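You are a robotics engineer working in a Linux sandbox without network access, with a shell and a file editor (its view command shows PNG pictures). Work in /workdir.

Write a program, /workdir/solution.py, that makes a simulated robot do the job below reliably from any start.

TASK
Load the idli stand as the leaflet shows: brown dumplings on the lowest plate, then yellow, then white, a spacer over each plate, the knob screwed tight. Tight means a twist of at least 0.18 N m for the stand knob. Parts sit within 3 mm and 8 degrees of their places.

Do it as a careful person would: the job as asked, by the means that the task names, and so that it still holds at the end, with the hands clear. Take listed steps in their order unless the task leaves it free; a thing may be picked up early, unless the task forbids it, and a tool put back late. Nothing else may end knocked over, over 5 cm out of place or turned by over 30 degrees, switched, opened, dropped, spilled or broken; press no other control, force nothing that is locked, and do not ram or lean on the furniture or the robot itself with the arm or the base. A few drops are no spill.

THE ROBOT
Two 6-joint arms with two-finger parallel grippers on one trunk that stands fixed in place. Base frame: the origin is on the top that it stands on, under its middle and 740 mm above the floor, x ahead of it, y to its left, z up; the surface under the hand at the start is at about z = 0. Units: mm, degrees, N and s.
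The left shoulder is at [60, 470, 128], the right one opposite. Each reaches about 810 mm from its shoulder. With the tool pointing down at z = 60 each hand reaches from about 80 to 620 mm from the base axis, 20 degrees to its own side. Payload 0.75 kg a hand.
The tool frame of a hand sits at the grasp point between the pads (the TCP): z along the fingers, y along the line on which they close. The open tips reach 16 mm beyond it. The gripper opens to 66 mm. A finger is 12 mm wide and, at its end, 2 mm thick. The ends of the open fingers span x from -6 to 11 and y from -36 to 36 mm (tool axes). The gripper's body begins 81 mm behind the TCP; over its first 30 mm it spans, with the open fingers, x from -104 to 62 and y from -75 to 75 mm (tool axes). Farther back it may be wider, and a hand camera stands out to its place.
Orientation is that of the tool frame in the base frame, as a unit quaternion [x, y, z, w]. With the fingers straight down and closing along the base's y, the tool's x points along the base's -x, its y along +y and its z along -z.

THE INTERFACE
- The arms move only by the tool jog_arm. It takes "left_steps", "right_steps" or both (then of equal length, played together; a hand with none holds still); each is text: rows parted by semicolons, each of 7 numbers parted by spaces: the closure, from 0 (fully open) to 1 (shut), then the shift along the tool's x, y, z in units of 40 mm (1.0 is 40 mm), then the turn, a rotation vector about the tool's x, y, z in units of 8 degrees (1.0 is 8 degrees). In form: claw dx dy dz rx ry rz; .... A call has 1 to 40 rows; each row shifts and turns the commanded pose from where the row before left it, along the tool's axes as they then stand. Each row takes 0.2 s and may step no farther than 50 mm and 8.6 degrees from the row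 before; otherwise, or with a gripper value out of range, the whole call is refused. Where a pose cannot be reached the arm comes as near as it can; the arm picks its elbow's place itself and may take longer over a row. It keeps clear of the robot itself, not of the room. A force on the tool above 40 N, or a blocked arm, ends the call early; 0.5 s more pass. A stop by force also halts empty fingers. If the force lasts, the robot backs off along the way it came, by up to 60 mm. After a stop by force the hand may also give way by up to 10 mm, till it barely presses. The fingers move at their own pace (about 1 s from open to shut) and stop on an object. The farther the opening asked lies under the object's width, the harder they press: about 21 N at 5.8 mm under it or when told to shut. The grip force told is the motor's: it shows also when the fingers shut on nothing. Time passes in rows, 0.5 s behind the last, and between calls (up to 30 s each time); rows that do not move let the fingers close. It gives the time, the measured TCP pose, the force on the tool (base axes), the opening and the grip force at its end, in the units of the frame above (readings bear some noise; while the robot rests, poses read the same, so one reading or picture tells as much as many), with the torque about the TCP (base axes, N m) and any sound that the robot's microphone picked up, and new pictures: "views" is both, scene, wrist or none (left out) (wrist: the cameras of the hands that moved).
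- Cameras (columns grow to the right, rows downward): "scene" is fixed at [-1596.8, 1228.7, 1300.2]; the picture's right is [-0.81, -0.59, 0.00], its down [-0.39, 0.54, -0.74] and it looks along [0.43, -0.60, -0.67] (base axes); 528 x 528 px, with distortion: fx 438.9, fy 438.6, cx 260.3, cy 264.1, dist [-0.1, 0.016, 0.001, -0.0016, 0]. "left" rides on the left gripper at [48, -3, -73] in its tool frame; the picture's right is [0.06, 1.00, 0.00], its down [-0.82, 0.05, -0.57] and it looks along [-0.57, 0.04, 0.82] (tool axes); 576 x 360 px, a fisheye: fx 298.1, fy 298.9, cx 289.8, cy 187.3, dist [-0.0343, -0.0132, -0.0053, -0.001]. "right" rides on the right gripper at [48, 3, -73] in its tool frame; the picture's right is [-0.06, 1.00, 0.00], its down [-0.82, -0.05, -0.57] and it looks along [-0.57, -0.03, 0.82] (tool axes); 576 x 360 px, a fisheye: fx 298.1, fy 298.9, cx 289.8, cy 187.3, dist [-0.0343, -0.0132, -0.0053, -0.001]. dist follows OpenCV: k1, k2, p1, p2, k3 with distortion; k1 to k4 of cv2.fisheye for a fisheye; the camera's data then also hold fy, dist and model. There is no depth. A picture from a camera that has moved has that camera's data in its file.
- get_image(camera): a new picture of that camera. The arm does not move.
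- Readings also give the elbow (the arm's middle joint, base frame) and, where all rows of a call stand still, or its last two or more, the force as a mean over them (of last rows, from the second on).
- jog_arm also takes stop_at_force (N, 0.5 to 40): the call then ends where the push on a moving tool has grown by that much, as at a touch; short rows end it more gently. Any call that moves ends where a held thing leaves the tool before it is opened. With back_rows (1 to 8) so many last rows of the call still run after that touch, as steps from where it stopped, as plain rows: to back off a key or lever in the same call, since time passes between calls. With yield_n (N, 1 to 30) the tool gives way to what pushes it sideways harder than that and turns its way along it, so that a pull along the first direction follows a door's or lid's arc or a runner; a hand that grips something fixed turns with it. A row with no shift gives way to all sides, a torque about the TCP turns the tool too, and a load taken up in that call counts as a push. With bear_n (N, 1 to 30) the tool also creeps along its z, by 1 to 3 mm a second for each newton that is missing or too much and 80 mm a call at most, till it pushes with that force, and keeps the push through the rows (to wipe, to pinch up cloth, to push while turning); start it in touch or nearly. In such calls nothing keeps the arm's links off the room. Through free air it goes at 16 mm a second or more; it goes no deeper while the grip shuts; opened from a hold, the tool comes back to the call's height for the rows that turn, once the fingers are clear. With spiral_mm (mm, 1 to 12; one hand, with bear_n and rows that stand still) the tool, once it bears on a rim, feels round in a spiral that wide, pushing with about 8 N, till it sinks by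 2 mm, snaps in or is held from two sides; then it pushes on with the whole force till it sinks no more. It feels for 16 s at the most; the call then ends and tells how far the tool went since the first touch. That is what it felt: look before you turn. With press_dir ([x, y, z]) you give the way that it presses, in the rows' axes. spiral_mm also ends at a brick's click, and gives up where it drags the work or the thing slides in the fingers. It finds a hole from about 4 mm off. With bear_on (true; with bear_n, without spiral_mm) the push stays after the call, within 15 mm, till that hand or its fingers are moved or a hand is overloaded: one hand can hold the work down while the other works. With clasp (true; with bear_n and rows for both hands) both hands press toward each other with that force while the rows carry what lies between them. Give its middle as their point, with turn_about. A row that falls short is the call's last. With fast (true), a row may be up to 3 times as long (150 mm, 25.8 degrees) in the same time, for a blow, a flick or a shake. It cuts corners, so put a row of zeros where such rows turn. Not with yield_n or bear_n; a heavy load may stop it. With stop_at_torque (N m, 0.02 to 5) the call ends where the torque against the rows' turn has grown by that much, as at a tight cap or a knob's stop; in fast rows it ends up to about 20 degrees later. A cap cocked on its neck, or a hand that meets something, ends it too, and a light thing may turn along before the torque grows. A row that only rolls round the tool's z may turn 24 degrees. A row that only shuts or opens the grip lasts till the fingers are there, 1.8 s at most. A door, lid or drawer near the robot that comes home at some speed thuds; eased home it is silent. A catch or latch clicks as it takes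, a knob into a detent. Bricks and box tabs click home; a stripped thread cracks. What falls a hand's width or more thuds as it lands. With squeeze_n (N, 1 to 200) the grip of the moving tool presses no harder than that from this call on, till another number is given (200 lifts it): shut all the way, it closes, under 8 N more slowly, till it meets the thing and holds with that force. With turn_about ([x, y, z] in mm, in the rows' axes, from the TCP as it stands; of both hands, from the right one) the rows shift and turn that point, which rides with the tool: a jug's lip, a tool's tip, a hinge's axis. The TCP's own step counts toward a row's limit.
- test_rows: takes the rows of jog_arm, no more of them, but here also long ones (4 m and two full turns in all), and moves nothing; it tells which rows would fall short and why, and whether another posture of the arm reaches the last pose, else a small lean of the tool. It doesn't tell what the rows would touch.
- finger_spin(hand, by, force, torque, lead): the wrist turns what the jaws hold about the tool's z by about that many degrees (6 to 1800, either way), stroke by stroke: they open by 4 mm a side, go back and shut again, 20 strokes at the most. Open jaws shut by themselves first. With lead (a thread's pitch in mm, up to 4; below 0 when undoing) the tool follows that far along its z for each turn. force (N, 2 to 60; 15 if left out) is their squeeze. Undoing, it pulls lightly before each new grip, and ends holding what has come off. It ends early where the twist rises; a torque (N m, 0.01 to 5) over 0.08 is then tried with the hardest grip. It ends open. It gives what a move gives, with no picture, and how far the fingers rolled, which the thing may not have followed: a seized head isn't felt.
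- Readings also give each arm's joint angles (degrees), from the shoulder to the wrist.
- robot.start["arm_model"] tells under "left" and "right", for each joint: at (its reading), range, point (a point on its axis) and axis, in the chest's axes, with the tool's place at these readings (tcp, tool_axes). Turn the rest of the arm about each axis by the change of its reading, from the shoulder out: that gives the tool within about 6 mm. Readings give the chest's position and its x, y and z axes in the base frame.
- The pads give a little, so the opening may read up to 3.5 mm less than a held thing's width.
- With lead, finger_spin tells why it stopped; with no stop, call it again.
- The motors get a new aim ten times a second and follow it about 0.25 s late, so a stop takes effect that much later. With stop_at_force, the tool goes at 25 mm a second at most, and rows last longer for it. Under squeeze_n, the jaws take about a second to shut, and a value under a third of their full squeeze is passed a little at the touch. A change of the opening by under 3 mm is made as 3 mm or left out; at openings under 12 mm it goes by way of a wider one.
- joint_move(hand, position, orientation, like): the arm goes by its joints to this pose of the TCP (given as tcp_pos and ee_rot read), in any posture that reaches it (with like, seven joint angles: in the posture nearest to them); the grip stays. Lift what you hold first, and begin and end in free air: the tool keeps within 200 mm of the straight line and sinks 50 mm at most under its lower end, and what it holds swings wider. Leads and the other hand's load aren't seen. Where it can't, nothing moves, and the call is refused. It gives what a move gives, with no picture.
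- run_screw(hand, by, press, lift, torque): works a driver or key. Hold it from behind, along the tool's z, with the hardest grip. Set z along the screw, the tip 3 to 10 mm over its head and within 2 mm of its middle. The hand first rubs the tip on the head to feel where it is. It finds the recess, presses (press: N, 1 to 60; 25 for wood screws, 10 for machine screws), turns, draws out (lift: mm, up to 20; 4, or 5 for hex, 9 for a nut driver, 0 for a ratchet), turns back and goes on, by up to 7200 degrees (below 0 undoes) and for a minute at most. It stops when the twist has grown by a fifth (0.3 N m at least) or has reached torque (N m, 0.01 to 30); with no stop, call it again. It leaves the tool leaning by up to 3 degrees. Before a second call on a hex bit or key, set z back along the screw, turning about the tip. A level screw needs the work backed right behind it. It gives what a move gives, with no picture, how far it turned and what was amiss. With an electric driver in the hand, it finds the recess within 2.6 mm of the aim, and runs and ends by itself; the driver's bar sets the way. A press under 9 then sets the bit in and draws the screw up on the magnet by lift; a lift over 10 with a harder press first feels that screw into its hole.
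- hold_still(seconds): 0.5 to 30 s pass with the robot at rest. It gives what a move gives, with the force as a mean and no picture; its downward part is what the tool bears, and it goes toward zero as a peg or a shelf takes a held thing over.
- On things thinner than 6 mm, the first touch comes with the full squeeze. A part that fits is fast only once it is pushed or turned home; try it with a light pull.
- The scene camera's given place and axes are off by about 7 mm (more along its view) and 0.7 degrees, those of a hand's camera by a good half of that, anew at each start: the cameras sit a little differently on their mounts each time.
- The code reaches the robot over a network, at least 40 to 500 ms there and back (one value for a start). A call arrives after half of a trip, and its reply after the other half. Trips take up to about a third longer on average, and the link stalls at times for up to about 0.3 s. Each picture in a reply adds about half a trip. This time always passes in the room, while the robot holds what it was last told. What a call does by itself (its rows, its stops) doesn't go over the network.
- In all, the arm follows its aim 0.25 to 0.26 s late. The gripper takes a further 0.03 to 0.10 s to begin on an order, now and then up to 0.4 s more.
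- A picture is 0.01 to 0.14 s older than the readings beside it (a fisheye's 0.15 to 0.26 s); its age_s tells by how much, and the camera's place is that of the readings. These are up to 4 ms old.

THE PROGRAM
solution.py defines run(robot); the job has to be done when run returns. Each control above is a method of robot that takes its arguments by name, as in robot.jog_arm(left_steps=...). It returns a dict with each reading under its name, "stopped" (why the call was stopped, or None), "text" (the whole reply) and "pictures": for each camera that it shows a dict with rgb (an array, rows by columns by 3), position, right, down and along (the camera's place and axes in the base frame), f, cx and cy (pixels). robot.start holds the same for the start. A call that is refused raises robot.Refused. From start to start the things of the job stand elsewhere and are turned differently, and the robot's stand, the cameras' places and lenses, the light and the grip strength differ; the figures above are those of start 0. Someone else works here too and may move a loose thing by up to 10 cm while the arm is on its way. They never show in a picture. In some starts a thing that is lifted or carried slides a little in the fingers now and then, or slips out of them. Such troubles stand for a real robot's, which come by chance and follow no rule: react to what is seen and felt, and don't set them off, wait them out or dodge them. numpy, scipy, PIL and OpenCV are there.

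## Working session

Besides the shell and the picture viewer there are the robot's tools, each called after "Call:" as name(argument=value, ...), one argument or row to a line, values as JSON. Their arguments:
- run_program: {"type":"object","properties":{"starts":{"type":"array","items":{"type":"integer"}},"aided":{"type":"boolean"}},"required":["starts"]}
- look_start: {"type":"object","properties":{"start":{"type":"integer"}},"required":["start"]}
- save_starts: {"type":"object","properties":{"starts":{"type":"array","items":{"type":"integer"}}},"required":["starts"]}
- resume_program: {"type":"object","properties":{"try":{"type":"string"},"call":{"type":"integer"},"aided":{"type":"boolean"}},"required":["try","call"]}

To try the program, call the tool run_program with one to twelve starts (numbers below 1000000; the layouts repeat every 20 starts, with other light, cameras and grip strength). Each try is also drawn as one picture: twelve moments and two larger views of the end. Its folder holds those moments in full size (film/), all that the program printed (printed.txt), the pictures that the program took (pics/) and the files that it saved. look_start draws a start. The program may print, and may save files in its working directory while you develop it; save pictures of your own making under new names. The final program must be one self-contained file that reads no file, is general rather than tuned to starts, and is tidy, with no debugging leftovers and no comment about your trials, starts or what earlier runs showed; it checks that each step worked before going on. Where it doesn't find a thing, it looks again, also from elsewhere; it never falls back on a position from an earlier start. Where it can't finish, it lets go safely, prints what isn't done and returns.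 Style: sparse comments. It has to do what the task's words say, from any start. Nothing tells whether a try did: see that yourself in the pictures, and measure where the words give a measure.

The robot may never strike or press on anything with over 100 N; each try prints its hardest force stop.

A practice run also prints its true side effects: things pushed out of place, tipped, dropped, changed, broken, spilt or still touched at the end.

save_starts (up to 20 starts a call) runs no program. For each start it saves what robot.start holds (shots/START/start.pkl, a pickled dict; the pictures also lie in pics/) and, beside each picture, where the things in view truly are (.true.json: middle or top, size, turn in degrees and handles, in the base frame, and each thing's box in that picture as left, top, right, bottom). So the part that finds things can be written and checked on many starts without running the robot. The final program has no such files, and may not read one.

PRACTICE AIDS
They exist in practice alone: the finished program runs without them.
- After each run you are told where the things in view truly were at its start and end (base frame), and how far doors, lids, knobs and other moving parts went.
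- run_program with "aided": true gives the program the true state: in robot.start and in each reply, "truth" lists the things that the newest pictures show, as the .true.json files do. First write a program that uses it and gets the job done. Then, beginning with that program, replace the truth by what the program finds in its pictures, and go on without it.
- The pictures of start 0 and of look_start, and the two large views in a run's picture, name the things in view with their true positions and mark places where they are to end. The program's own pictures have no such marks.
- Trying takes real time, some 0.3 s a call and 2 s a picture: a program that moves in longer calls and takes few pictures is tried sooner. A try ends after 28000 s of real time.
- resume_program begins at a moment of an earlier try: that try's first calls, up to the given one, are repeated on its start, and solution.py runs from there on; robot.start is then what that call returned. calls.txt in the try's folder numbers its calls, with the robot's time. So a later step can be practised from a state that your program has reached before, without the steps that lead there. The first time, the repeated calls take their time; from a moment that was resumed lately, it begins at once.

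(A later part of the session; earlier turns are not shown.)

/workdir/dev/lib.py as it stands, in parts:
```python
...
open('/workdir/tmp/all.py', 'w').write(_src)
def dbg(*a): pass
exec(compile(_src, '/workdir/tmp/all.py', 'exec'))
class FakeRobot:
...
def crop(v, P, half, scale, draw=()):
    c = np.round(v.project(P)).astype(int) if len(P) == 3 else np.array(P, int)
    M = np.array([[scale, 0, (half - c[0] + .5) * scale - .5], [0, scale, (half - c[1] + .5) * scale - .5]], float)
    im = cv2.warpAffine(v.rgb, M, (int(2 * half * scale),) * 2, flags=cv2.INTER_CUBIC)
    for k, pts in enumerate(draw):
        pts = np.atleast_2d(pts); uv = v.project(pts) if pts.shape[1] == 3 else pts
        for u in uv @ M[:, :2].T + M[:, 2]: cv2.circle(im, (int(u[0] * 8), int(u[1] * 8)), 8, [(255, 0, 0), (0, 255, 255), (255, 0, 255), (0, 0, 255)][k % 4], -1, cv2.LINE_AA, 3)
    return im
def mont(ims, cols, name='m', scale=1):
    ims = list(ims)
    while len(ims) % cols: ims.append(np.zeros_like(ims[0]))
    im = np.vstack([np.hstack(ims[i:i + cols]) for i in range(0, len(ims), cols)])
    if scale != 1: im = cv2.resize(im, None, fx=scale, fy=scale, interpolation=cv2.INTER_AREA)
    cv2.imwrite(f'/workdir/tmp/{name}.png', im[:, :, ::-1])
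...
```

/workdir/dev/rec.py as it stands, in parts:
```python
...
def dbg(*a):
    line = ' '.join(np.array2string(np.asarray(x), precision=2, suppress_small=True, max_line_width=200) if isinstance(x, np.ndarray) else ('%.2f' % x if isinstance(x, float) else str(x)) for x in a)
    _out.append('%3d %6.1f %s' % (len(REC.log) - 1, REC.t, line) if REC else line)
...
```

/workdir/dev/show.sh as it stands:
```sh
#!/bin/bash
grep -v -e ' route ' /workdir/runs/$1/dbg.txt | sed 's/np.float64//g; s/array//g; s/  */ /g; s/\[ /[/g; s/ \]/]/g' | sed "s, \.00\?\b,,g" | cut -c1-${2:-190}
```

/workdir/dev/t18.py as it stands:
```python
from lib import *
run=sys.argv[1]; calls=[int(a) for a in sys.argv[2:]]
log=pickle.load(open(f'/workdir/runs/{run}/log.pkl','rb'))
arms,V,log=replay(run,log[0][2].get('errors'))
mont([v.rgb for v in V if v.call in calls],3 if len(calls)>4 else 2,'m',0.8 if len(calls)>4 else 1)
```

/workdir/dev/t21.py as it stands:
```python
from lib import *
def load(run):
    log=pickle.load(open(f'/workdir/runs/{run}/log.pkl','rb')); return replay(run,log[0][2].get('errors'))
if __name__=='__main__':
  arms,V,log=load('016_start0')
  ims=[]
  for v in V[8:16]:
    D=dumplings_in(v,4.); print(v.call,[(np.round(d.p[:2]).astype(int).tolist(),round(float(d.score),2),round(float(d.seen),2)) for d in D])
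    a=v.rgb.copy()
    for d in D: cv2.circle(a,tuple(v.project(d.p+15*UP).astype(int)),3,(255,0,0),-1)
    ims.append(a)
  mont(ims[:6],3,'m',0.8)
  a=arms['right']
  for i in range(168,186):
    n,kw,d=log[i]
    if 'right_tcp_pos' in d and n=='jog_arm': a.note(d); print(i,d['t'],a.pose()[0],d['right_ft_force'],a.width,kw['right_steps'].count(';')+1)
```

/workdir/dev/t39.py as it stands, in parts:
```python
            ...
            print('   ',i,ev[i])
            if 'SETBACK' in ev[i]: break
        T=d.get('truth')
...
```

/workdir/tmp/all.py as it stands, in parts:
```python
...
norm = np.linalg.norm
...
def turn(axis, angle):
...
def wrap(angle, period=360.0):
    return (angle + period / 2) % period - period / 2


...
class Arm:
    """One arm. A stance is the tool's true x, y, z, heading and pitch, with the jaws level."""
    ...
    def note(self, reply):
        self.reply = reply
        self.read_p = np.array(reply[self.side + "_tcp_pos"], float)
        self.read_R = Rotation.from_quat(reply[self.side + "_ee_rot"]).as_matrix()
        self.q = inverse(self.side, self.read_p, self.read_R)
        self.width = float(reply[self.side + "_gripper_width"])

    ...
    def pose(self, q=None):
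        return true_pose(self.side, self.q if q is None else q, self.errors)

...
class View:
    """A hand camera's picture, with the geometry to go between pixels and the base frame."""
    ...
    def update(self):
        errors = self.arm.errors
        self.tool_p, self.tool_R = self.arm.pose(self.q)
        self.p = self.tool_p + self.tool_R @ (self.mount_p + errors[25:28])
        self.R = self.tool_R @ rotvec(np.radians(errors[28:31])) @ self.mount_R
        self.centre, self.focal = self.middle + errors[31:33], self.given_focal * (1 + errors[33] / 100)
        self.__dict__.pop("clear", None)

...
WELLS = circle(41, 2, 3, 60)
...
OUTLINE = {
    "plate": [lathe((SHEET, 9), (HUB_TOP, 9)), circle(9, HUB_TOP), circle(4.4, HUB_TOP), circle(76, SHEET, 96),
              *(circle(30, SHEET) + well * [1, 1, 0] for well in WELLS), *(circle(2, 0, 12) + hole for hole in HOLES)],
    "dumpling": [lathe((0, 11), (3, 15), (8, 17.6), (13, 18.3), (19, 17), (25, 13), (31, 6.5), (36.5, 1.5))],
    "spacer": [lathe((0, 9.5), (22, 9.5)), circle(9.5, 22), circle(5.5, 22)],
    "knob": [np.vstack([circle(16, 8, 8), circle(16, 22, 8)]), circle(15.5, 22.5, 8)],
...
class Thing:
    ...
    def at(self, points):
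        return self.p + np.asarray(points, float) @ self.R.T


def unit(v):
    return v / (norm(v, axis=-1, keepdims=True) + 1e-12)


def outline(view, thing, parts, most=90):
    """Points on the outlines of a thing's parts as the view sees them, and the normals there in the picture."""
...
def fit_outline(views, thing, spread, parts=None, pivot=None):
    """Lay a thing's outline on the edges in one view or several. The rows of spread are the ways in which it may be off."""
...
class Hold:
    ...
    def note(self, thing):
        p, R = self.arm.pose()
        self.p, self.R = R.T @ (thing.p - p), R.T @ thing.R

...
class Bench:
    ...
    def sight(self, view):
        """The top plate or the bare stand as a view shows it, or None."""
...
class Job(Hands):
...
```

```bash
cd /workdir/dev; sed -i "s/if 'SETBACK' in ev\[i\]: break/stop+='SETBACK' in ev[i]\n        if stop and i not in ev: break/; s/\[-1\]-45/[-1]+20/" t39.py; python3 t39.py 031_start112 031_start102 031_start101 031_start104 031_start100 028_start103 | cut -c1-200 | grep -v leave; ./show.sh 031_start112 150 | awk '$1>=790 && $1<=899' | grep -v -e settled | cut -c1-110
```

```text
== 031_start112
683 [303.0, -62.0] [-1.0, -59.0, 1.0] y2( 0.1  2.2) y0(-0.0 -0.7) w2( 1.7  1.2) w1(-1.0 -0.7) w0(-1.6 -1.0) b2(-1.6  1.0) b1( 0.0 -0.3) b0(-0.2  0.0)
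704 [303.0, -62.0] [-1.0, -59.0, 1.0] y2( 0.1  2.2) y0(-0.0 -0.7) w2( 1.7  1.2) w1(-1.0 -0.7) w0(-0.7 -0.5) b2(-1.6  1.0) b1( 0.0 -0.3) b0(-0.2  0.0)
794 [302.0, -63.0] [-17.0, -75.0, -16.0] y2( 0.7  2.1) y0(-0.5 -0.5) w2( 0.7  2.0) w1(-1.2 -1.1) w0(-0.7 -0.0) b2(-1.0 -0.0) b1( 0.8  0.2) b0(-1.4 -0.0)
    813 press [
832 [301.0, -63.0] [-18.0, -75.0, -16.0] y2( 0.0  1.4) y0( 0.5 -0.3) w2( 1.4  0.8) w1(-1.2 -1.1) w0(-1.4 -0.7) b2(-0.8  1.7) b1(-0.2  0.6) b0(-0.6 -0.0)
    852 press [
865 [301.0, -63.0] [-18.0, -76.0, -17.0] y2(-0.0  2.1) y0(-0.5  0.2) w2( 1.2  0.5) w1(-0.2 -0.1) w0(-1.4 -0.0) b2(-1.0  0.7) b1( 1.1 -0.0) b0(-0.6 -0.0)
    886 press [
    899 SETBACK the
== 031_start102
595 [295.0, -28.0] [-60.0, 120.0, -60.0] y2( 0.2  0.7) y1(-0.2  0.7) w2(-0.7  0.2) w1( 0.7  0.2) w0(-1.0  1.0) b2(-1.2  1.0) b0( 0.0  1.0)
616 [295.0, -28.0] [-60.0, 120.0, -60.0] y2( 0.2  0.7) y1(-0.2  0.7) w2(-1.6 -0.3) w1( 0.7  0.2) w0(-2.0  1.0) b2(-0.7  0.2) b0( 0.0  1.0)
701 [293.0, -28.0] [-85.0, 95.0, -85.0] y2(-1.0  1.3) y1( 0.1 -0.6) w2(-0.8 -0.1) w1( 0.2  0.4) w0(-1.6  0.7) b2(-1.0  1.3) b0( 0.2  1.6)
729 [292.0, -28.0] [-121.0, 59.0, -122.0] y2( 0.0 -0.3) y1( 0.3 -0.8) w2(-1.0  0.4) w1(-0.2  0.7) w0(-1.6 -0.5) b2( 1.0 -0.3) b0( 0.2  0.0)
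    749 press [
    770 SETBACK the
770 [292.0, -29.0] [-122.0, 58.0, -123.0] y2(-1.0  0.4) y1(-0.5 -0.6) w2(-1.0  0.1) w1( 0.9 -0.2) w0(-1.6  0.1) b2( 0.0  0.4) b0( 0.6  1.6)
== 031_start101
592 [346.0, -99.0] [0.0, -58.0, 2.0] y0( 0.0 -0.4) w2(-0.5  0.6) w1(-1.0 -0.4) w0( 0.2 -0.8) b2( 0.2 -0.7) b0(-1.6 -0.3)
610 [346.0, -99.0] [0.0, -58.0, 1.0] y0( 0.0 -0.4) w2(-1.0  0.5) w1(-0.0 -0.7) w0( 0.2 -0.0) b2( 0.2 -0.7) b0(-1.6 -0.3)
698 [345.0, -100.0] [-6.0, -64.0, -5.0] y0( 0.2 -1.1) w2( 0.1  0.7) w1(-0.9  0.5) w0(-0.2 -0.7) b2(-0.7 -0.4) b0(-1.6  0.2)
    718 press [
    737 SETBACK the
737 [345.0, -101.0] [-6.0, -65.0, -6.0] y0(-0.8 -0.5) w2(-0.8  1.8) w1(-0.7 -0.8) w0( 0.4 -0.8) b2( 0.2 -0.8) b0(-1.8 -1.2)
== 031_start104
606 [290.0, -30.0] [-60.0, 119.0, -61.0] y2(-1.6  0.4) y1( 0.2  0.0) w2( 0.3 -0.8) w1( 0.2  0.0) w0( 0.0 -0.3) b2( 0.2  0.7) b1(-0.7 -0.2) b0( 0.0  0.0)
723 [289.0, -30.0] [-99.0, 80.0, -100.0] y2(-1.1  1.4) y1( 0.6  0.2) w2( 0.4 -0.2) w1(-0.4  0.1) w0( 0.1 -0.8) b2(-0.1  0.4) b1( 0.4  0.5) b0(-0.4  0.7)
749 [287.0, -31.0] [-123.0, 56.0, -124.0] y2(-2.0  0.7) y1( 0.9  0.5) w2( 0.1 -0.1) w1( 0.0 -0.1) w0(-0.3 -0.9) b2( 1.0  0.2) b1( 1.2  1.2) b0(-0.3  0.6)
    770 press [
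    791 SETBACK the
791 [287.0, -31.0] [-123.0, 55.0, -125.0] y2(-0.9  0.5) y1( 0.0  0.7) w2( 0.2 -0.4) w1(-0.8  0.1) w0(-0.7 -1.1) b2( 1.0  1.2) b1(-0.5  0.1) b0( 0.1 -0.8)
== 031_start100
595 [297.0, -62.0] [0.0, -59.0, 1.0] y0(-2.0 -1.7) w2( 0.3  0.8) w1( 2.0 -0.8) w0(-1.2  0.4) b0(-1.2  1.0)
616 [297.0, -62.0] [0.0, -59.0, 1.0] y0(-1.0 -1.7) w2( 0.3  0.8) w1( 1.0 -0.7) w0(-0.7 -0.5) b0(-1.2  1.0)
704 [297.0, -62.0] [-21.0, -81.0, -20.0] y0(-1.1 -0.7) w2( 0.8  0.8) w1( 0.8 -0.8) w0( 0.2 -0.7) b0(-0.5  0.7)
    722 press [
743 [296.0, -63.0] [-22.0, -82.0, -22.0] y0(-0.7 -1.0) w2( 0.6  1.2) w1( 0.2 -0.6) w0(-0.4 -0.0) b0(-1.2  0.6)
== 028_start103
570 [296.0, -25.0] [-60.0, 117.0, -64.0] y2( 1.4 -1.1) w2( 0.3  1.3) w1(-0.3 -0.9) w0(-1.0  0.8) b0( 1.0 -1.0)
586 [296.0, -24.0] [-61.0, 116.0, -64.0] y2( 1.2 -1.7) w2( 0.3  1.3) w1(-0.7 -1.8) w0(-0.9 -0.2) b0( 1.0 -1.3)
691 [296.0, -28.0] [-156.0, 21.0, -159.0] y2( 0.1 -1.5) w2(-0.4  0.7) w1( 0.1 -1.8) w0(-0.6  0.3) b0( 0.3 -0.7)
709 [295.0, -27.0] [-159.0, 18.0, -162.0] y2( 0.7 -1.5) w2( 0.2  2.1) w1(-0.8 -2.5) w0(-0.0 -0.5) b0( 0.7 -1.5)
711 [295.0, -27.0] [-165.0, 12.0, -169.0] y2( 0.8 -1.3) y0(-1.2  0.3) w2(-0.1  2.9) w1(-1.6 -1.6) w0( 0.1  0.4) b1(-2.0 -1.1) b0( 0.7 -1.2)
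713 [296.0, -28.0] [-173.0, 4.0, -177.0] y2( 0.3 -1.3) y0(-1.2  0.5) w2( 0.6  1.6) w1(-0.0 -1.1) w0(-1.2  1.2) b0( 0.6 -0.8)
715 [296.0, -28.0] [180.0, -3.0, 176.0] y2( 0.6 -2.1) y0(-1.3 -0.5) w2(-0.3  1.3) w1(-0.8 -1.2) w0(-0.5  0.8) b0( 0.3 -1.6)
717 [296.0, -28.0] [171.0, -12.0, 168.0] y2( 0.8 -0.9) y0(-1.4 -0.7) w2( 0.7  2.2) w1(-0.8 -1.7) w0(-0.6  0.0) b1(-1.4 -0.8) b0( 0.9 -0.8)
719 [296.0, -28.0] [164.0, -19.0, 160.0] y2( 1.6 -1.1) y0(-0.5 -0.7) w2(-0.0  1.9) w1(-1.1 -1.4) w0(-0.5 -0.0) b0( 1.4 -0.7)
721 [296.0, -28.0] [156.0, -27.0, 152.0] y2(-0.0 -1.1) y0(-0.5 -0.1) w2( 0.1  2.6) w1(-0.7 -1.2) w0(-0.5  0.6) b0( 0.6 -0.6)
723 [296.0, -29.0] [148.0, -35.0, 144.0] y2( 0.3 -1.4) y0(-1.2  0.2) w2(-0.0  2.3) w1(-0.4 -1.4) w0(-0.3  0.5) b0( 1.5 -1.1)
725 [296.0, -29.0] [140.0, -43.0, 137.0] y2( 0.2 -0.7) y0(-1.2  0.4) w2( 0.7  1.4) w1(-0.0 -1.4) w0(-0.2  0.1) b0( 1.4 -0.5)
727 [296.0, -29.0] [132.0, -51.0, 129.0] y2( 0.2 -1.3) y0(-1.4  0.8) w2( 0.1  1.8) w1(-1.0 -1.5) w0(-0.6 -0.3) b2( 1.4  2.2) b0( 1.7 -0.9)
729 [296.0, -29.0] [125.0, -58.0, 121.0] y2( 0.6 -1.6) y0(-1.0 -0.4) w2( 0.1  2.2) w1(-0.7 -0.9) w0( 0.0  0.3) b0( 1.1 -0.7)
731 [296.0, -29.0] [117.0, -66.0, 113.0] y2( 1.0 -1.6) y0(-1.8  0.1) w2(-0.0  2.1) w1(-1.1 -0.6) w0(-0.8  0.9) b2( 0.6  2.0) b0( 2.1 -0.7)
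    759 press [
759 [295.0, -30.0] [117.0, -66.0, 113.0] y2( 0.4 -0.8) y0(-0.7 -0.8) w2(-0.0  2.1) w1(-0.6 -2.0) w0(-0.8  0.9) b2(-0.2  1.5) b0( 1.1 -0.8)
761 [295.0, -30.0] [117.0, -67.0, 113.0] y2( 1.0 -0.9) y0(-1.7 -0.2) w2( 0.6  1.3) w1(-0.2 -1.0) w0(-0.7 -0.1) b2(-0.2  1.5) b0( 1.1 -0.8)
765 [295.0, -30.0] [117.0, -67.0, 113.0] y2( 1.0 -0.9) y0(-1.7 -0.2) w2( 0.6  1.3) w1(-0.6 -2.0) w0(-0.7 -0.1) b2(-0.2  1.5) b0( 1.1 -0.8)
767 [295.0, -30.0] [117.0, -67.0, 112.0] y2( 1.0 -0.9) y0(-1.7 -0.2) w2( 0.6  2.0) w1(-0.5 -1.3) w0(-0.7  0.6) b2(-0.2  1.5) b0( 1.1 -0.8)
771 [295.0, -30.0] [116.0, -67.0, 112.0] y2( 1.0 -0.9) y0(-1.7 -0.2) w2( 0.6  2.0) w1(-0.5 -1.3) w0(-0.7  0.6) b2(-0.2  2.2) b0( 1.1 -0.1)
777 [295.0, -30.0] [116.0, -67.0, 112.0] y2( 1.0 -0.9) y0(-1.7 -0.2) w2( 0.6  2.0) w1(-0.5 -1.3) w0(-0.6 -0.4) b2(-0.2  2.2) b0( 1.1 -0.1)
787 [295.0, -30.0] [116.0, -67.0, 112.0] y2( 1.0 -0.9) y0(-1.7 -0.2) w2(-0.2  1.4) w1(-0.5 -1.3) w0(-0.7  0.6) b2(-0.2  2.2) b0( 1.1 -0.1)
794 1113.7 sight right plate [-1.33 -0.9 0.] 0.70 0.99 -165.18 11 -0.35 T(0.4 0.1 0.0 y-0 t0)
798 1118.6 on rod knob [-2.21 0.59 4.57] 0.85 1.00 5.48 [4.15 0.04 -0.09] T(2.6 0.5 -5.1 t0)
803 1123.8 friction 0.07
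808 1129.3 knob grip 29.70 [0.08 0.59 -0.75] [300.17 -60.92 186.75]
813 1141.3 press [5.23 -6.15 30.15] [0.2, 0.3, 17.3]
814 1142.1 wrench 0.15 29.70 83.25 [-0.11 -0. -0.07]
815 1142.9 wrench 0.17 29.70 91.07 [-0.21 0.2 -0.15]
816 1143.7 wrench 0.20 29.70 99.28 [-0.22 0.29 -0.25]
817 1144.5 wrench 0.24 29.70 107.36 [-0.22 0.39 -0.25]
818 1145.4 wrench 0.20 29.70 115.07 [-0.11 0.49 -0.24]
819 1146.2 wrench 0.25 29.70 122.82 [-0.01 0.39 -0.25]
820 1147.0 wrench 0.25 29.70 130.96 [0.09 0.29 -0.24]
821 1147.8 wrench 0.29 29.70 138.90 [0.19 0.19 -0.25]
822 1148.6 wrench 0.28 29.70 146.91 [0.29 0.09 -0.34]
823 1149.4 wrench 0.32 29.70 154.84 [0.29 -0. -0.34]
832 1165.3 sight right plate [-0.37 -0.25 0.] 0.71 0.99 -165.92 11 -0.42 T(-0.2 0.3 0.0 y0 t0)
836 1170.0 on rod knob [-2.14 0.64 4.95] 0.83 1.00 20.87 [4.23 0.04 -0.09] T(2.9 0.7 -5.4 t0)
841 1174.9 friction 0.07
848 1181.8 knob grip 31.10 [-0.2 -0.15 0.38] [299.48 -61.91 188.24]
852 1189.7 press [4.36 -5.7 30.14] [-0.2, -0.3, 17.7]
853 1190.5 wrench 0.18 31.10 67.70 [-0.11 0.09 -0.29]
854 1191.3 wrench 0.16 29.70 76.11 [-1.63 0.99 -0.27]
855 1192.1 wrench 0.28 29.70 83.79 [-2.64 1.18 -0.16]
856 1192.9 wrench 0.28 29.70 91.55 [-3.55 1.88 -0.03]
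865 1207.2 sight right plate [-0.41 -0.03 0.] 0.70 0.99 -166.28 11 -0.09 T(0.2 0.3 0.0 y-0 t0)
869 1211.9 on rod knob [-2.19 0. 5.2] 0.86 1.00 17.66 [4.15 0.04 -0.09] T(3.4 0.3 -5.7 t0)
874 1216.7 friction 0.07
881 1223.6 knob grip 31.10 [-0.34 -0.16 -0.12] [298.95 -61.92 188.04]
886 1232.2 press [4.47 -6.27 30.08] [-0.2, 0.0, 17.0]
887 1233.1 wrench -0.00 30.80 71.39 [-0.31 0.3 -0.36]
888 1233.9 wrench 0.09 29.70 79.22 [-2.24 1.28 -0.23]
889 1234.9 wrench 0.27 29.70 86.98 [-3.15 2.17 -0.31]
894 1243.5 SNAP 894 17
899 1253.8 sight right plate [0.07 -0.39 0.] 0.70 1.00 -166.38 11 -0.55 T(0.1 0.7 0.0 y-0 t0)
899 1253.8 inspect [1.06 1.63 0.] 0.39 1.00 white off 1.1 0.8 z 141 tilt 0
899 1253.8 SETBACK the dumpling has shifted in its well 
```

```bash
cd /workdir/dev; sed -i 's/if stop and i not in ev: break/if stop>int(os.environ.get("N",0)) and i not in ev: break/' t39.py; N=2 python3 t39.py 031_start112 | tail -14 | cut -c1-200; cat > t40.py <<'E'
from t21 import *
ims=[]
for run in ('031_start112','031_start102','031_start101','031_start104','031_start105','031_start100'):
    arms,V,log=load(run)
    for l in open(f'/workdir/runs/{run}/dbg.txt'):
        if 'on rod knob' in l:
            c=int(l.split()[0]); v=max((v for v in V if v.call<=c and v.arm.side=='right'),key=lambda v:v.call)
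            k=[t for t in v.truth if 'knob' in t['name']]
            if not k or c>900 : continue
            k=k[0]; P=np.array(k['centre'],float)-[0,0,11.5]
            fits=[fit_outline(v,Thing('knob',P,turn(2,np.radians(y))),[2,2,0,0,0,6]) for y in (0,15,30)]
            f=max(fits,key=lambda f:f.score)
            w=l.split(']')[1].split()
            print(run,c,k['centre'],k['yaw'],'logged yaw err %.1f'%wrap(float(w[2])-k['yaw'],45),'fixed z: %.1f'%wrap(f.yaw-k['yaw'],45),f.p-P,round(f.score,2),[round(wrap(f.yaw-k['yaw'],45),1) for f in fits])
            if run[-3:]=='112' or c==733: ims.append(crop(v,f.middle,55,4,[outline(v,f,OUTLINE['knob'],40)[0]]))
mont(ims[:6],3)
E
python3 t40.py
```

```text
794 [302.0, -63.0] [-17.0, -75.0, -16.0] y2( 0.7  2.1) y0(-0.5 -0.5) w2( 0.7  2.0) w1(-1.2 -1.1) w0(-0.7 -0.0) b2(-1.0 -0.0) b1( 0.8  0.2) b0(-1.4 -0.0)
    813 press [
832 [301.0, -63.0] [-18.0, -75.0, -16.0] y2( 0.0  1.4) y0( 0.5 -0.3) w2( 1.4  0.8) w1(-1.2 -1.1) w0(-1.4 -0.7) b2(-0.8  1.7) b1(-0.2  0.6) b0(-0.6 -0.0)
    852 press [
865 [301.0, -63.0] [-18.0, -76.0, -17.0] y2(-0.0  2.1) y0(-0.5  0.2) w2( 1.2  0.5) w1(-0.2 -0.1) w0(-1.4 -0.0) b2(-1.0  0.7) b1( 1.1 -0.0) b0(-0.6 -0.0)
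    886 press [
    899 SETBACK the
925 [301.0, -63.0] [-18.0, -76.0, -17.0] y2( 0.7  1.4) y0(-1.2 -1.1) w1( 1.1  2.4) w0(-3.5  0.6) b2(-1.0  0.7) b1( 1.1 -0.0) b0(-0.6 -0.0)
937 [301.0, -63.0] [-18.0, -76.0, -17.0] y2( 0.7  1.4) y0(-1.2 -1.1) w2(-0.0 -0.2) w1( 1.1  2.4) w0(-3.5  0.6) b2(-1.0  0.7) b1( 1.1 -0.0) b0(-0.6 -0.0)
    942 SETBACK the
965 [301.0, -63.0] [-18.0, -76.0, -17.0] y2( 0.7  1.4) y0(-1.2 -1.1) w2( 1.0 -0.5) w1( 1.1  2.4) b2(-1.0  0.7) b1( 1.1 -0.0) b0(-0.6 -0.0)
975 [301.0, -63.0] [-18.0, -76.0, -17.0] y2( 0.7  1.4) y0(-1.2 -1.1) w2( 1.0 -0.5) w1( 1.1  2.4) w0(-2.1  0.7) b2(-1.0  0.7) b1( 1.1 -0.0) b0(-0.6 -0.0)
986 [301.0, -63.0] [-18.0, -76.0, -17.0] y2( 0.7  1.4) y0(-1.2 -1.1) w2( 1.0 -0.5) w1( 0.8  3.4) w0(-0.7  0.7) b2(-1.0  0.7) b1( 1.1 -0.0) b0(-0.6 -0.0)
    990 SETBACK the
031_start112 708 [303.0, -61.0, 188.0] 127.0 logged yaw err 1.1 fixed z: 0.8 [-1.99  1.26  0.  ] 0.72 [np.float64(2.3), np.float64(20.7), np.float64(0.8)]
031_start112 798 [302.0, -62.0, 181.0] -129.0 logged yaw err -0.5 fixed z: 5.8 [-1.3   1.18  0.  ] 0.63 [np.float64(-6.9), np.float64(5.8), np.float64(21.6)]
031_start112 836 [302.0, -62.0, 181.0] 157.0 logged yaw err -1.1 fixed z: 1.3 [-1.3   1.06  0.  ] 0.66 [np.float64(15.4), np.float64(1.3), np.float64(4.0)]
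031_start112 869 [302.0, -63.0, 181.0] 153.0 logged yaw err -0.3 fixed z: 2.2 [-1.59  1.31  0.  ] 0.67 [np.float64(-19.5), np.float64(2.2), np.float64(5.1)]
031_start102 620 [295.0, -28.0, 188.0] -147.0 logged yaw err 1.0 fixed z: 3.1 [-2.18 -2.09  0.  ] 0.69 [np.float64(3.1), np.float64(-17.2), np.float64(0.6)]
031_start102 705 [293.0, -27.0, 181.0] -51.0 logged yaw err 1.5 fixed z: 4.2 [-0.7  -1.62  0.  ] 0.72 [np.float64(4.2), np.float64(19.6), np.float64(-6.8)]
031_start102 733 [293.0, -28.0, 181.0] -93.0 logged yaw err 2.4 fixed z: -4.9 [ 0.04 -2.57  0.  ] 0.68 [np.float64(1.6), np.float64(-20.4), np.float64(-4.9)]
031_start101 614 [346.0, -99.0, 188.0] 166.0 logged yaw err 0.1 fixed z: -1.5 [ 3.12 -1.49  0.  ] 0.72 [np.float64(6.5), np.float64(-10.2), np.float64(-1.5)]
031_start101 702 [346.0, -100.0, 181.0] -95.0 logged yaw err 3.1 fixed z: -3.4 [ 3.01 -0.95  0.  ] 0.71 [np.float64(-1.5), np.float64(-19.7), np.float64(-3.4)]
031_start104 630 [289.0, -30.0, 189.0] -138.0 logged yaw err 3.1 fixed z: -2.5 [1.   3.69 0.  ] 0.69 [np.float64(2.2), np.float64(11.1), np.float64(-2.5)]
031_start104 727 [289.0, -29.0, 181.0] 149.0 logged yaw err 1.1 fixed z: 0.7 [0.47 3.99 0.  ] 0.76 [np.float64(-5.3), np.float64(0.7), np.float64(9.3)]
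031_start104 753 [288.0, -30.0, 181.0] 124.0 logged yaw err -1.9 fixed z: 3.7 [0.57 3.28 0.  ] 0.68 [np.float64(3.7), np.float64(21.6), np.float64(-2.3)]
031_start105 639 [292.0, -49.0, 188.0] -146.0 logged yaw err -1.8 fixed z: 4.2 [-4.52 -2.15  0.  ] 0.64 [np.float64(4.2), np.float64(18.1), np.float64(-1.8)]
031_start105 733 [291.0, -51.0, 181.0] -133.0 logged yaw err -2.9 fixed z: -3.7 [-2.7  -1.79  0.  ] 0.78 [np.float64(-3.7), np.float64(3.3), np.float64(-7.3)]
031_start105 739 [291.0, -51.0, 181.0] -133.0 logged yaw err 1.3 fixed z: 1.4 [-2.41 -2.02  0.  ] 0.87 [np.float64(1.4), np.float64(8.0), np.float64(-9.7)]
031_start105 742 [291.0, -51.0, 181.0] -133.0 logged yaw err 7.1 fixed z: 5.8 [-2.62 -1.94  0.  ] 0.77 [np.float64(1.1), np.float64(5.8), np.float64(-14.7)]
031_start105 800 [291.0, -51.0, 181.0] -133.0 logged yaw err -0.4 fixed z: 0.6 [-2.33 -2.27  0.  ] 0.86 [np.float64(0.6), np.float64(7.5), np.float64(-6.9)]
031_start105 803 [291.0, -51.0, 181.0] -133.0 logged yaw err 2.9 fixed z: 3.5 [-2.76 -1.76  0.  ] 0.77 [np.float64(3.5), np.float64(5.8), np.float64(-16.7)]
031_start100 620 [297.0, -62.0, 188.0] 130.0 logged yaw err 1.3 fixed z: 1.0 [ 0.9  -0.33  0.  ] 0.64 [np.float64(1.0), np.float64(15.1), np.float64(-2.1)]
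031_start100 708 [297.0, -62.0, 181.0] -138.0 logged yaw err 2.2 fixed z: -0.4 [2.19 0.3  0.  ] 0.63 [np.float64(-0.4), np.float64(17.4), np.float64(-3.1)]
031_start100 746 [296.0, -63.0, 181.0] 151.0 logged yaw err -1.9 fixed z: -2.5 [1.7  0.52 0.  ] 0.78 [np.float64(-5.2), np.float64(-2.5), np.float64(3.6)]
```

View /workdir/tmp/m.png

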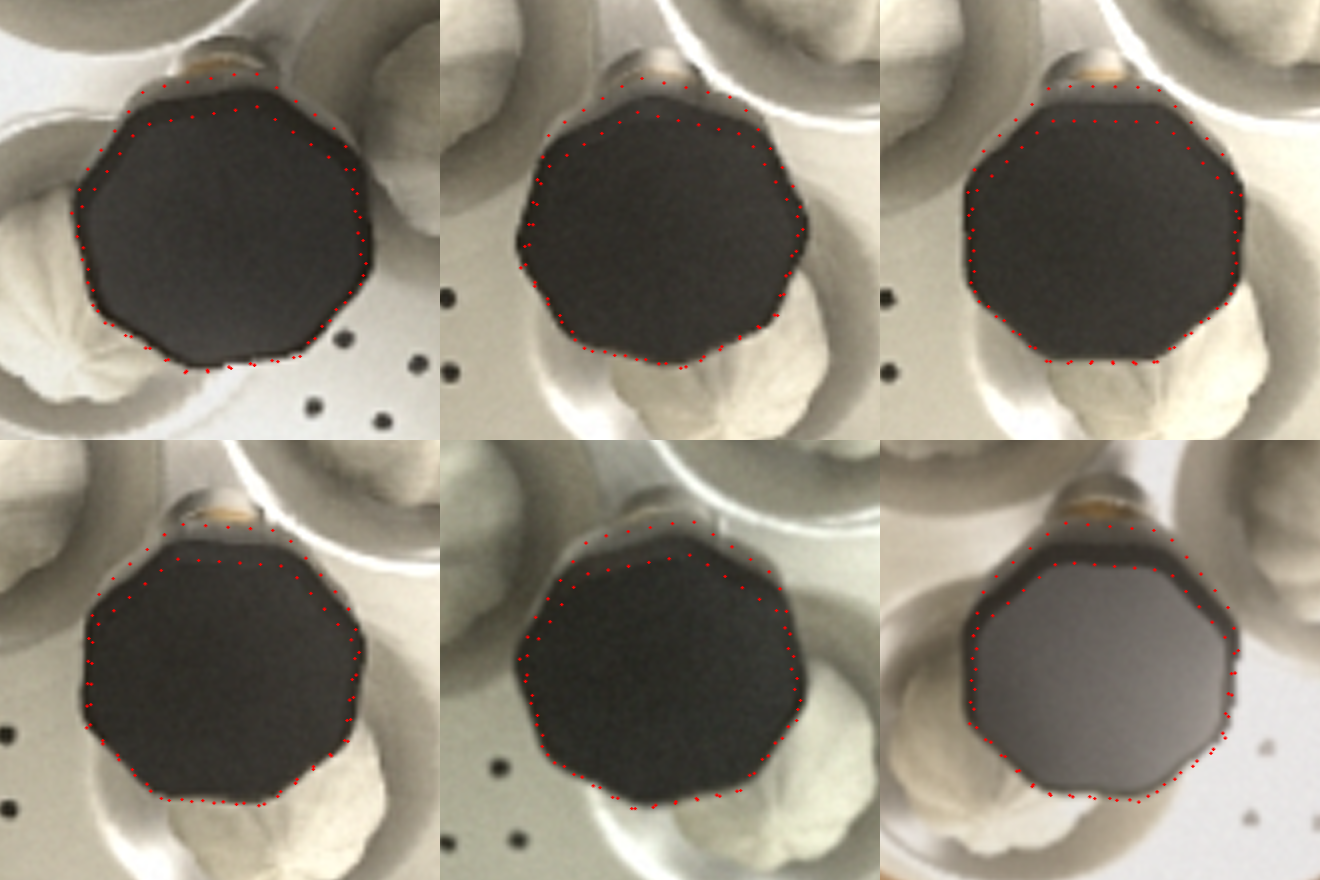

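```bash
cd /workdir; for s in 100 101 102 104 105 112; do dev/show.sh 031_start$s 150 | grep -A1 -B1 -E 'inhand knob' | grep -E 'shut|inhand' | head -3;  dev/show.sh 031_start$s 150 | grep 'knob grip' | awk '{printf "%s ", $5} END {print ""}'; done; grep -h -o '"name": "stand knob"[^}]*' shots/2/pics/*.true.json | head -1; python3 - <<'E'
import json,glob
for f in glob.glob('/workdir/shots/2/pics/*.true.json'):
    d=json.load(open(f))
    for t in (d if isinstance(d,list) else d.get('things',d)):
        if 'knob' in t['name']: print(t)
E
```

```text
592 818.5 shut 30.70 [-0.17 0.24 -0.14]
595 821.3 inhand knob [0.34 0.29 1.55] [0.01 1.31 -3.24] 0.72 0.72 T(-0.6 -1.8 1.4 t0)
599 827.8 inhand knob [-0.06 0.29 0.4] [-0.02 -0.27 -0.94] 0.67 0.67 T(-1.1 -2.1 2.3 t1)
27.70 30.70 29.50 30.70 29.60 30.80 29.80 30.80 30.70 
589 876.2 shut 29.70 [-1.57 0.95 -2.09]
592 879.1 inhand knob [0.68 0.1 1.58] [0.01 3.01 -1.68] 0.86 0.86 T(-1.1 -0.3 1.8 t1)
596 885.7 inhand knob [-0.07 -0.01 0.3] [-0.02 -0.35 -0.47] 0.78 0.78 T(-1.2 -1.4 1.4 t4)
28.30 29.80 30.90 29.50 30.90 29.70 30.90 29.70 29.50 
592 933.3 shut 29.60 [-0.27 -0.44 -1.27]
595 936.5 inhand knob [0.74 0.54 0.48] [0. 3.09 -0.02] 0.86 0.86 T(-1.0 0.8 0.7 t0)
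599 947.2 inhand knob [0.27 -0.45 -0.56] [-0.04 1.19 -0.68] 0.77 0.77 T(-0.3 -0.2 -1.1 t3)
28.10 28.50 29.20 29.60 30.30 30.00 30.30 30.00 30.00 30.00 
603 959.0 shut 30.00 [0.59 -0.48 -0.26]
606 962.2 inhand knob [-1.33 0.75 -0.57] [-0. -5.22 -1.23] 0.80 0.80 T(0.4 0.2 0.1 t0)
610 973.0 inhand knob [-0.12 0.05 -0.59] [0.02 -0.69 -0.23] 0.68 0.68 T(0.4 0.6 -0.7 t5)
28.80 28.40 29.20 28.00 29.40 28.40 30.80 29.60 30.80 29.80 30.00 
613 955.2 shut 30.50 [0.1 0.34 -0.01]
616 958.4 inhand knob [0.86 -0.03 0.87] [0. 3.12 -0.] 0.86 0.86 T(-1.1 0.2 1.1 t1)
620 968.6 inhand knob [-0.21 0.1 -0.2] [0.13 -0.7 2.46] 0.67 0.67 T(-0.3 -1.1 -0.1 t3)
28.50 28.80 29.50 30.20 30.20 30.50 29.80 31.00 
680 896.5 shut 31.10 [0.38 0.11 -0.12]
683 899.2 inhand knob [0.84 0.77 1.15] [-0. 2.42 -1.28] 0.79 0.77 T(-0.1 -1.2 1.2 t0)
687 905.4 inhand knob [0.09 0.33 0.16] [-0.11 0.17 -2.38] 0.74 0.74 T(0.0 -0.8 1.3 t2)
28.30 30.50 30.20 30.50 30.50 30.00 31.10 29.70 29.70 31.10 31.10 
```

```bash
cd /workdir/dev; cat > t41.py <<'E'
from t21 import *
run,a,b=sys.argv[1],int(sys.argv[2]),int(sys.argv[3]); side=sys.argv[4] if len(sys.argv)>4 else 'right'
arms,V,log=load(run); arm=arms[side]
for i in range(a,b+1):
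    n,kw,d=log[i]
    if side+'_tcp_pos' in d:
        arm.note(d); p,R=arm.pose()
        print(i,n[:4],d['t'],kw.get(side+'_steps','').count(';')+(side+'_steps' in kw),p.round(1),np.degrees(arm.q).round(),d[side+'_ft_force'],d[side+'_moment'],arm.width,[l for l in d['text'].split('\n') if any(w in l for w in ('sound','heard','leant','thud','micro'))])
E
python3 t41.py 031_start112 910 937 | cut -c1-200; python3 t18.py 031_start112 915 925 930 937
```

```text
911 jog_ 1271.5 1 [361.3 -88.7 235.8] [ 47.  36.  42.  10.  99. -72.] [-2.5, -3.2, -2.5] [-0.04, 0.07, -0.07] 55.7 []
912 jog_ 1275.7 18 [343.1 -50.  235.1] [ 56.  49.  20.  -3. 113.  40.] [-8.2, -10.1, -6.1] [0.07, 0.03, 0.11] 55.7 []
913 jog_ 1276.9 3 [342.7 -49.3 209.6] [ 56.  46.  30.  -2. 106.  40.] [7.5, 10.9, 4.1] [-0.05, 0.0, 0.02] 55.7 []
914 hold 1278.0 0 [342.7 -49.4 209.5] [ 56.  46.  30.  -2. 106.  40.] [7.4, 11.6, 3.9] [-0.03, -0.01, 0.1] 55.7 []
916 jog_ 1280.5 6 [342.4 -49.1 146.9] [56. 44. 47. -2. 91. 40.] [6.4, 9.5, 1.7] [-0.08, 0.03, 0.03] 55.7 []
917 jog_ 1281.3 1 [342.4 -49.1 146.8] [56. 44. 47. -2. 91. 40.] [5.7, 8.5, 2.3] [-0.04, 0.07, 0.03] 55.7 []
918 jog_ 1282.1 1 [342.5 -49.1 146.7] [56. 43. 47. -2. 91. 40.] [5.2, 9.2, 2.5] [0.01, 0.03, 0.0] 55.7 []
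919 jog_ 1282.9 1 [343.5 -49.3 146.6] [56. 43. 47. -2. 91. 40.] [4.5, 7.5, 2.6] [-0.04, 0.05, 0.01] 55.7 []
920 jog_ 1283.7 1 [343.7 -49.3 146.5] [56. 43. 47. -2. 91. 40.] [5.0, 7.8, 2.4] [0.02, 0.07, 0.05] 55.7 []
921 jog_ 1284.5 1 [343.1 -49.7 146.8] [56. 43. 47. -2. 91. 41.] [0.1, 2.1, 0.9] [0.08, -0.04, 0.09] 55.4 []
922 jog_ 1286.8 1 [343.4 -51.2 146.8] [56. 43. 47. -2. 91. 41.] [1.7, 3.1, 1.2] [-0.06, 0.09, -0.01] 33.0 []
923 jog_ 1288.4 5 [342.5 -52.9 194.6] [ 56.  44.  37.  -2. 101.  41.] [-6.7, -9.5, -5.1] [0.03, -0.02, -0.02] 31.1 []
924 hold 1289.6 0 [342.6 -52.9 194.7] [ 56.  44.  37.  -2. 101.  41.] [-5.2, -8.4, -4.5] [0.04, -0.07, -0.02] 31.1 []
926 jog_ 1290.9 3 [342.5 -52.8 174.8] [56. 43. 42. -2. 97. 41.] [6.8, 9.9, 2.5] [-0.03, 0.05, 0.03] 31.1 []
927 hold 1292.0 0 [342.3 -52.9 174.7] [56. 43. 42. -2. 97. 41.] [6.4, 8.9, 1.8] [-0.05, 0.03, 0.05] 31.1 []
929 jog_ 1294.1 6 [343.1 -51.8 147.1] [56. 43. 47. -2. 91. 41.] [2.1, 3.3, 2.3] [-0.05, 0.03, -0.01] 31.1 []
930 jog_ 1294.9 1 [342.9 -51.7 146. ] [56. 43. 48. -2. 91. 41.] [4.9, 5.9, -0.5] [0.1, 0.01, -0.01] 31.1 []
931 jog_ 1295.7 1 [342.3 -50.1 146.5] [56. 43. 48. -2. 91. 41.] [5.1, 7.3, 2.2] [0.01, 0.08, 0.01] 31.1 []
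932 jog_ 1296.5 1 [341.8 -50.  146.2] [56. 43. 48. -2. 90. 41.] [5.3, 7.9, 3.9] [-0.07, -0.02, -0.08] 31.1 []
933 jog_ 1297.2 1 [341.7 -51.9 146.2] [56. 43. 48. -2. 91. 41.] [-1.0, -0.7, -2.1] [0.1, 0.0, 0.13] 31.1 []
934 jog_ 1298.3 1 [341.8 -52.2 146.4] [56. 43. 48. -2. 91. 41.] [-1.4, -0.4, -1.6] [0.02, -0.03, 0.05] 47.3 []
935 jog_ 1300.5 7 [342.  -52.  212.9] [ 56.  45.  32.  -2. 104.  41.] [-3.2, -4.7, -2.9] [0.0, 0.05, 0.01] 47.3 []
936 hold 1301.5 0 [342.4 -52.1 213. ] [ 56.  45.  32.  -2. 104.  41.] [-6.1, -9.0, -4.1] [0.07, 0.01, 0.08] 47.3 []
```

View /workdir/tmp/m.png

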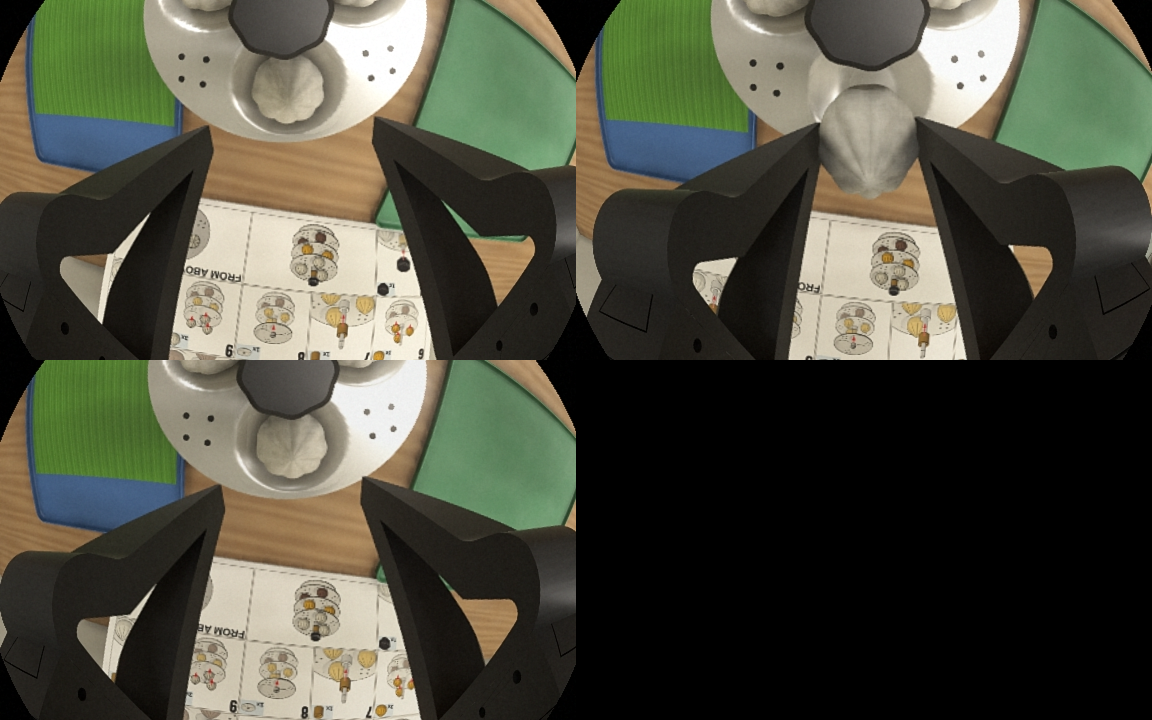

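```bash
cd /workdir/dev; cat > t42.py <<'E'
# dataset: views with dumplings in the top plate's wells
from t21 import *
import re
D=[]
for run in sorted(glob.glob('/workdir/runs/03[01]_*'))+sorted(glob.glob('/workdir/runs/028_*')):
    run=os.path.basename(run)
    try: arms,V,log=load(run)
    except Exception as e: print(run,e); continue
    if not log[0][2].get('errors'): continue
    kinds={}
    for l in open(f'/workdir/runs/{run}/dbg.txt'):
        w=l.split()
        if len(w)>3 and w[2] in('RESULT','inspect'): kinds[int(w[0])]=w[2]
    for c,kind in kinds.items():
        if c>1050: continue
        vs=[v for v in V if c-2<=v.call<=c]
        v=min(vs,key=lambda v:v.tool_p[2])
        P=[t for t in v.truth if 'plate' in t['name'] and t['centre'][2]>25]
        if not P: continue
        P=max(P,key=lambda t:t['centre'][2]); foot=20+50*round((P['centre'][2]-34)/50)
        job=Job(FakeRobot(log[0][2])); job.stack=[Thing('plate',[*P['centre'][:2],foot],turn(2,np.radians(P['yaw']+90)))]
        tr=lambda t:''
        plate=job.sight(v)
        if not plate: continue
        job.stack=[plate]; plate=job.sight(v) or plate
        Rt=turn(2,np.radians(P['yaw']+90)); ds=[]
        for t in v.truth:
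            if 'dumpl' in t['name'] and abs(t['centre'][2]-foot-22)<5:
                e=Rt.T@(np.array(t['centre'])-P['centre']); k=norm((e-WELLS)[:,:2],axis=1).argmin()
                if norm((e-WELLS[k])[:2])<7: ds.append((t['name'].split()[0],k,(Rt@(e-WELLS[k]))[:2]))
        above=[('knob' if 'knob' in t['name'] else 'spacer') for t in v.truth if ('knob' in t['name'] or 'spacer' in t['name']) and t['centre'][2]>foot+30 and norm(np.array(t['centre'][:2])-P['centre'][:2])<5]
        for k in ('pic','truth'): delattr(v,k)
        a=Arm(FakeRobot(log[0][2]),v.arm.side); a.errors=v.arm.errors; a.robot=None; a.reply=None; v.arm=a
        for k in ('fine_edges','edge_ways','spots','clear'): v.__dict__.pop(k,None)
        D.append((run,c,kind,v,plate,ds,above,P['tilt']))
    print(run,len(D))
pickle.dump([(r,c,k,{**vars(v),'arm':vars(v.arm)},vars(p),ds,ab,tl) for r,c,k,v,p,ds,ab,tl in D],open('/workdir/tmp/wells.pkl','wb'))
E
python3 t42.py; ls -la ../tmp/wells.pkl; nproc; free -g | head -2
```

```text
030_start100 0
2
               total        used        free      shared  buff/cache   available
Mem:               3           0           2           0           0           3Traceback (most recent call last):
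  File "/workdir/dev/t42.py", line 23, in <module>
    plate=job.sight(v)
  File "/workdir/tmp/all.py", line 1307, in sight
    dbg('sight', view.arm.side, top.kind, found.p - top.p, found.score, found.seen, found.yaw, holes and int(holes.score), holes and holes.p[2] - top.p[2], tr(found))
                                                                                                                                                            ^^
NameError: name 'tr' is not defined. Did you mean: 'str'?
ls: cannot access '../tmp/wells.pkl': No such file or directory
```

```bash
cd /workdir/dev; sed -i "s/^def dbg(\*a): pass/def dbg(*a): pass\ntr = seated = lambda *a: ''/" lib.py; sed -i "s/('fine_edges','edge_ways','spots','clear')/('fine_edges','edge_ways','spots','clear','image')/" t42.py; time python3 t42.py | tail -1; ls -la ../tmp/wells.pkl
cat > t43.py <<'E'
from lib import *
def wells():
    for r,c,k,vd,pd,ds,ab,tl in pickle.load(open('/workdir/tmp/wells.pkl','rb')):
        v=View.__new__(View); vars(v).update(vd); a=Arm.__new__(Arm); vars(a).update(vd['arm']); v.arm=a
        rr,g,b=cv2.split(np.log(np.asarray(v.rgb,np.float32)[...,:3]+16)); v.image=cv2.merge([(rr+g+b)/3,rr-g,b-g])
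        p=Thing('plate',pd['p'],pd['R']); yield r,c,k,v,p,ds,ab,tl
if __name__=='__main__':
    rows=[]
    for r,c,k,v,plate,ds,ab,tl in wells():
        for name,w,off in ds:
            d=Thing('dumpling',plate.at(WELLS[w]),plate.R)
            f=fit_outline(v,d,[2,2,0,0,0,0])
            ray=d.middle-v.p; h=unit(ray[:2]); e=(f.p-d.p)[:2]-off
            if k=='RESULT' and norm((d.p-v.tool_p)[:2])>30+0.7*0: 
                pad=v.tool_p+v.tool_R@[0,0,75]
                if norm(pad-d.middle)>25: continue
            rows.append((k,name,v.arm.side,len(ab),e@h,h[0]*e[1]-h[1]*e[0],f.score,f.seen,np.hypot(*ray[:2])/-ray[2],norm(ray)))
    pickle.dump(rows,open('/workdir/tmp/rows.pkl','wb'))
    for key in sorted({r[:4] for r in rows}):
        A=np.array([r[4:] for r in rows if r[:4]==key and r[7]>0.7])
        if len(A): print(key,len(A),'mean',A.mean(0),'sd',A[:,:3].std(0),'max',np.hypot(A[:,0],A[:,1]).max().round(1),'minscore',A[:,2].min().round(2))
E
time python3 t43.py
```

```text
028_start112 232
-rw-r--r-- 1 agent agent 144742629 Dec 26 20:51 ../tmp/wells.pkl
('RESULT', 'brown', 'right', 0) 54 mean [  0.11   0.02   0.66   1.     0.11 158.92] sd [0.45 0.48 0.03] max 1.5 minscore 0.57
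('RESULT', 'white', 'right', 0) 46 mean [  0.02  -0.12   0.75   1.     0.3  157.97] sd [0.54 0.46 0.04] max 1.4 minscore 0.63
('RESULT', 'white', 'right', 2) 12 mean [  0.37  -0.07   0.67   1.     0.3  160.21] sd [0.38 0.37 0.08] max 0.9 minscore 0.59
('RESULT', 'yellow', 'right', 0) 56 mean [  0.22   0.12   0.8    1.     0.48 157.38] sd [0.42 0.49 0.05] max 1.2 minscore 0.69
('inspect', 'brown', 'left', 1) 30 mean [  0.07  -0.03   0.76   1.     0.55 231.05] sd [0.59 0.45 0.07] max 1.7 minscore 0.6
('inspect', 'brown', 'right', 0) 27 mean [  0.47   0.02   0.7    1.     0.44 229.79] sd [0.47 0.45 0.06] max 1.6 minscore 0.53
('inspect', 'white', 'right', 0) 27 mean [  0.76   0.15   0.7    1.     0.43 230.6 ] sd [0.64 0.55 0.12] max 2.3 minscore 0.48
('inspect', 'white', 'right', 1) 18 mean [  0.84   0.13   0.69   1.     0.43 230.24] sd [0.59 0.41 0.13] max 1.9 minscore 0.48
('inspect', 'white', 'right', 2) 36 mean [  0.96  -0.76   0.62   1.     0.43 229.12] sd [1.17 2.32 0.21] max 8.2 minscore 0.3
('inspect', 'yellow', 'left', 1) 27 mean [  0.23   0.03   0.87   1.     0.63 232.17] sd [0.52 0.42 0.07] max 1.3 minscore 0.7
('inspect', 'yellow', 'right', 0) 27 mean [  0.52   0.04   0.84   1.     0.43 230.11] sd [0.39 0.56 0.06] max 1.6 minscore 0.68
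real	0m48.585s
user	1m24.677s
sys	0m3.207s

real	0m9.167s
user	0m8.946s
sys	0m0.356s
```

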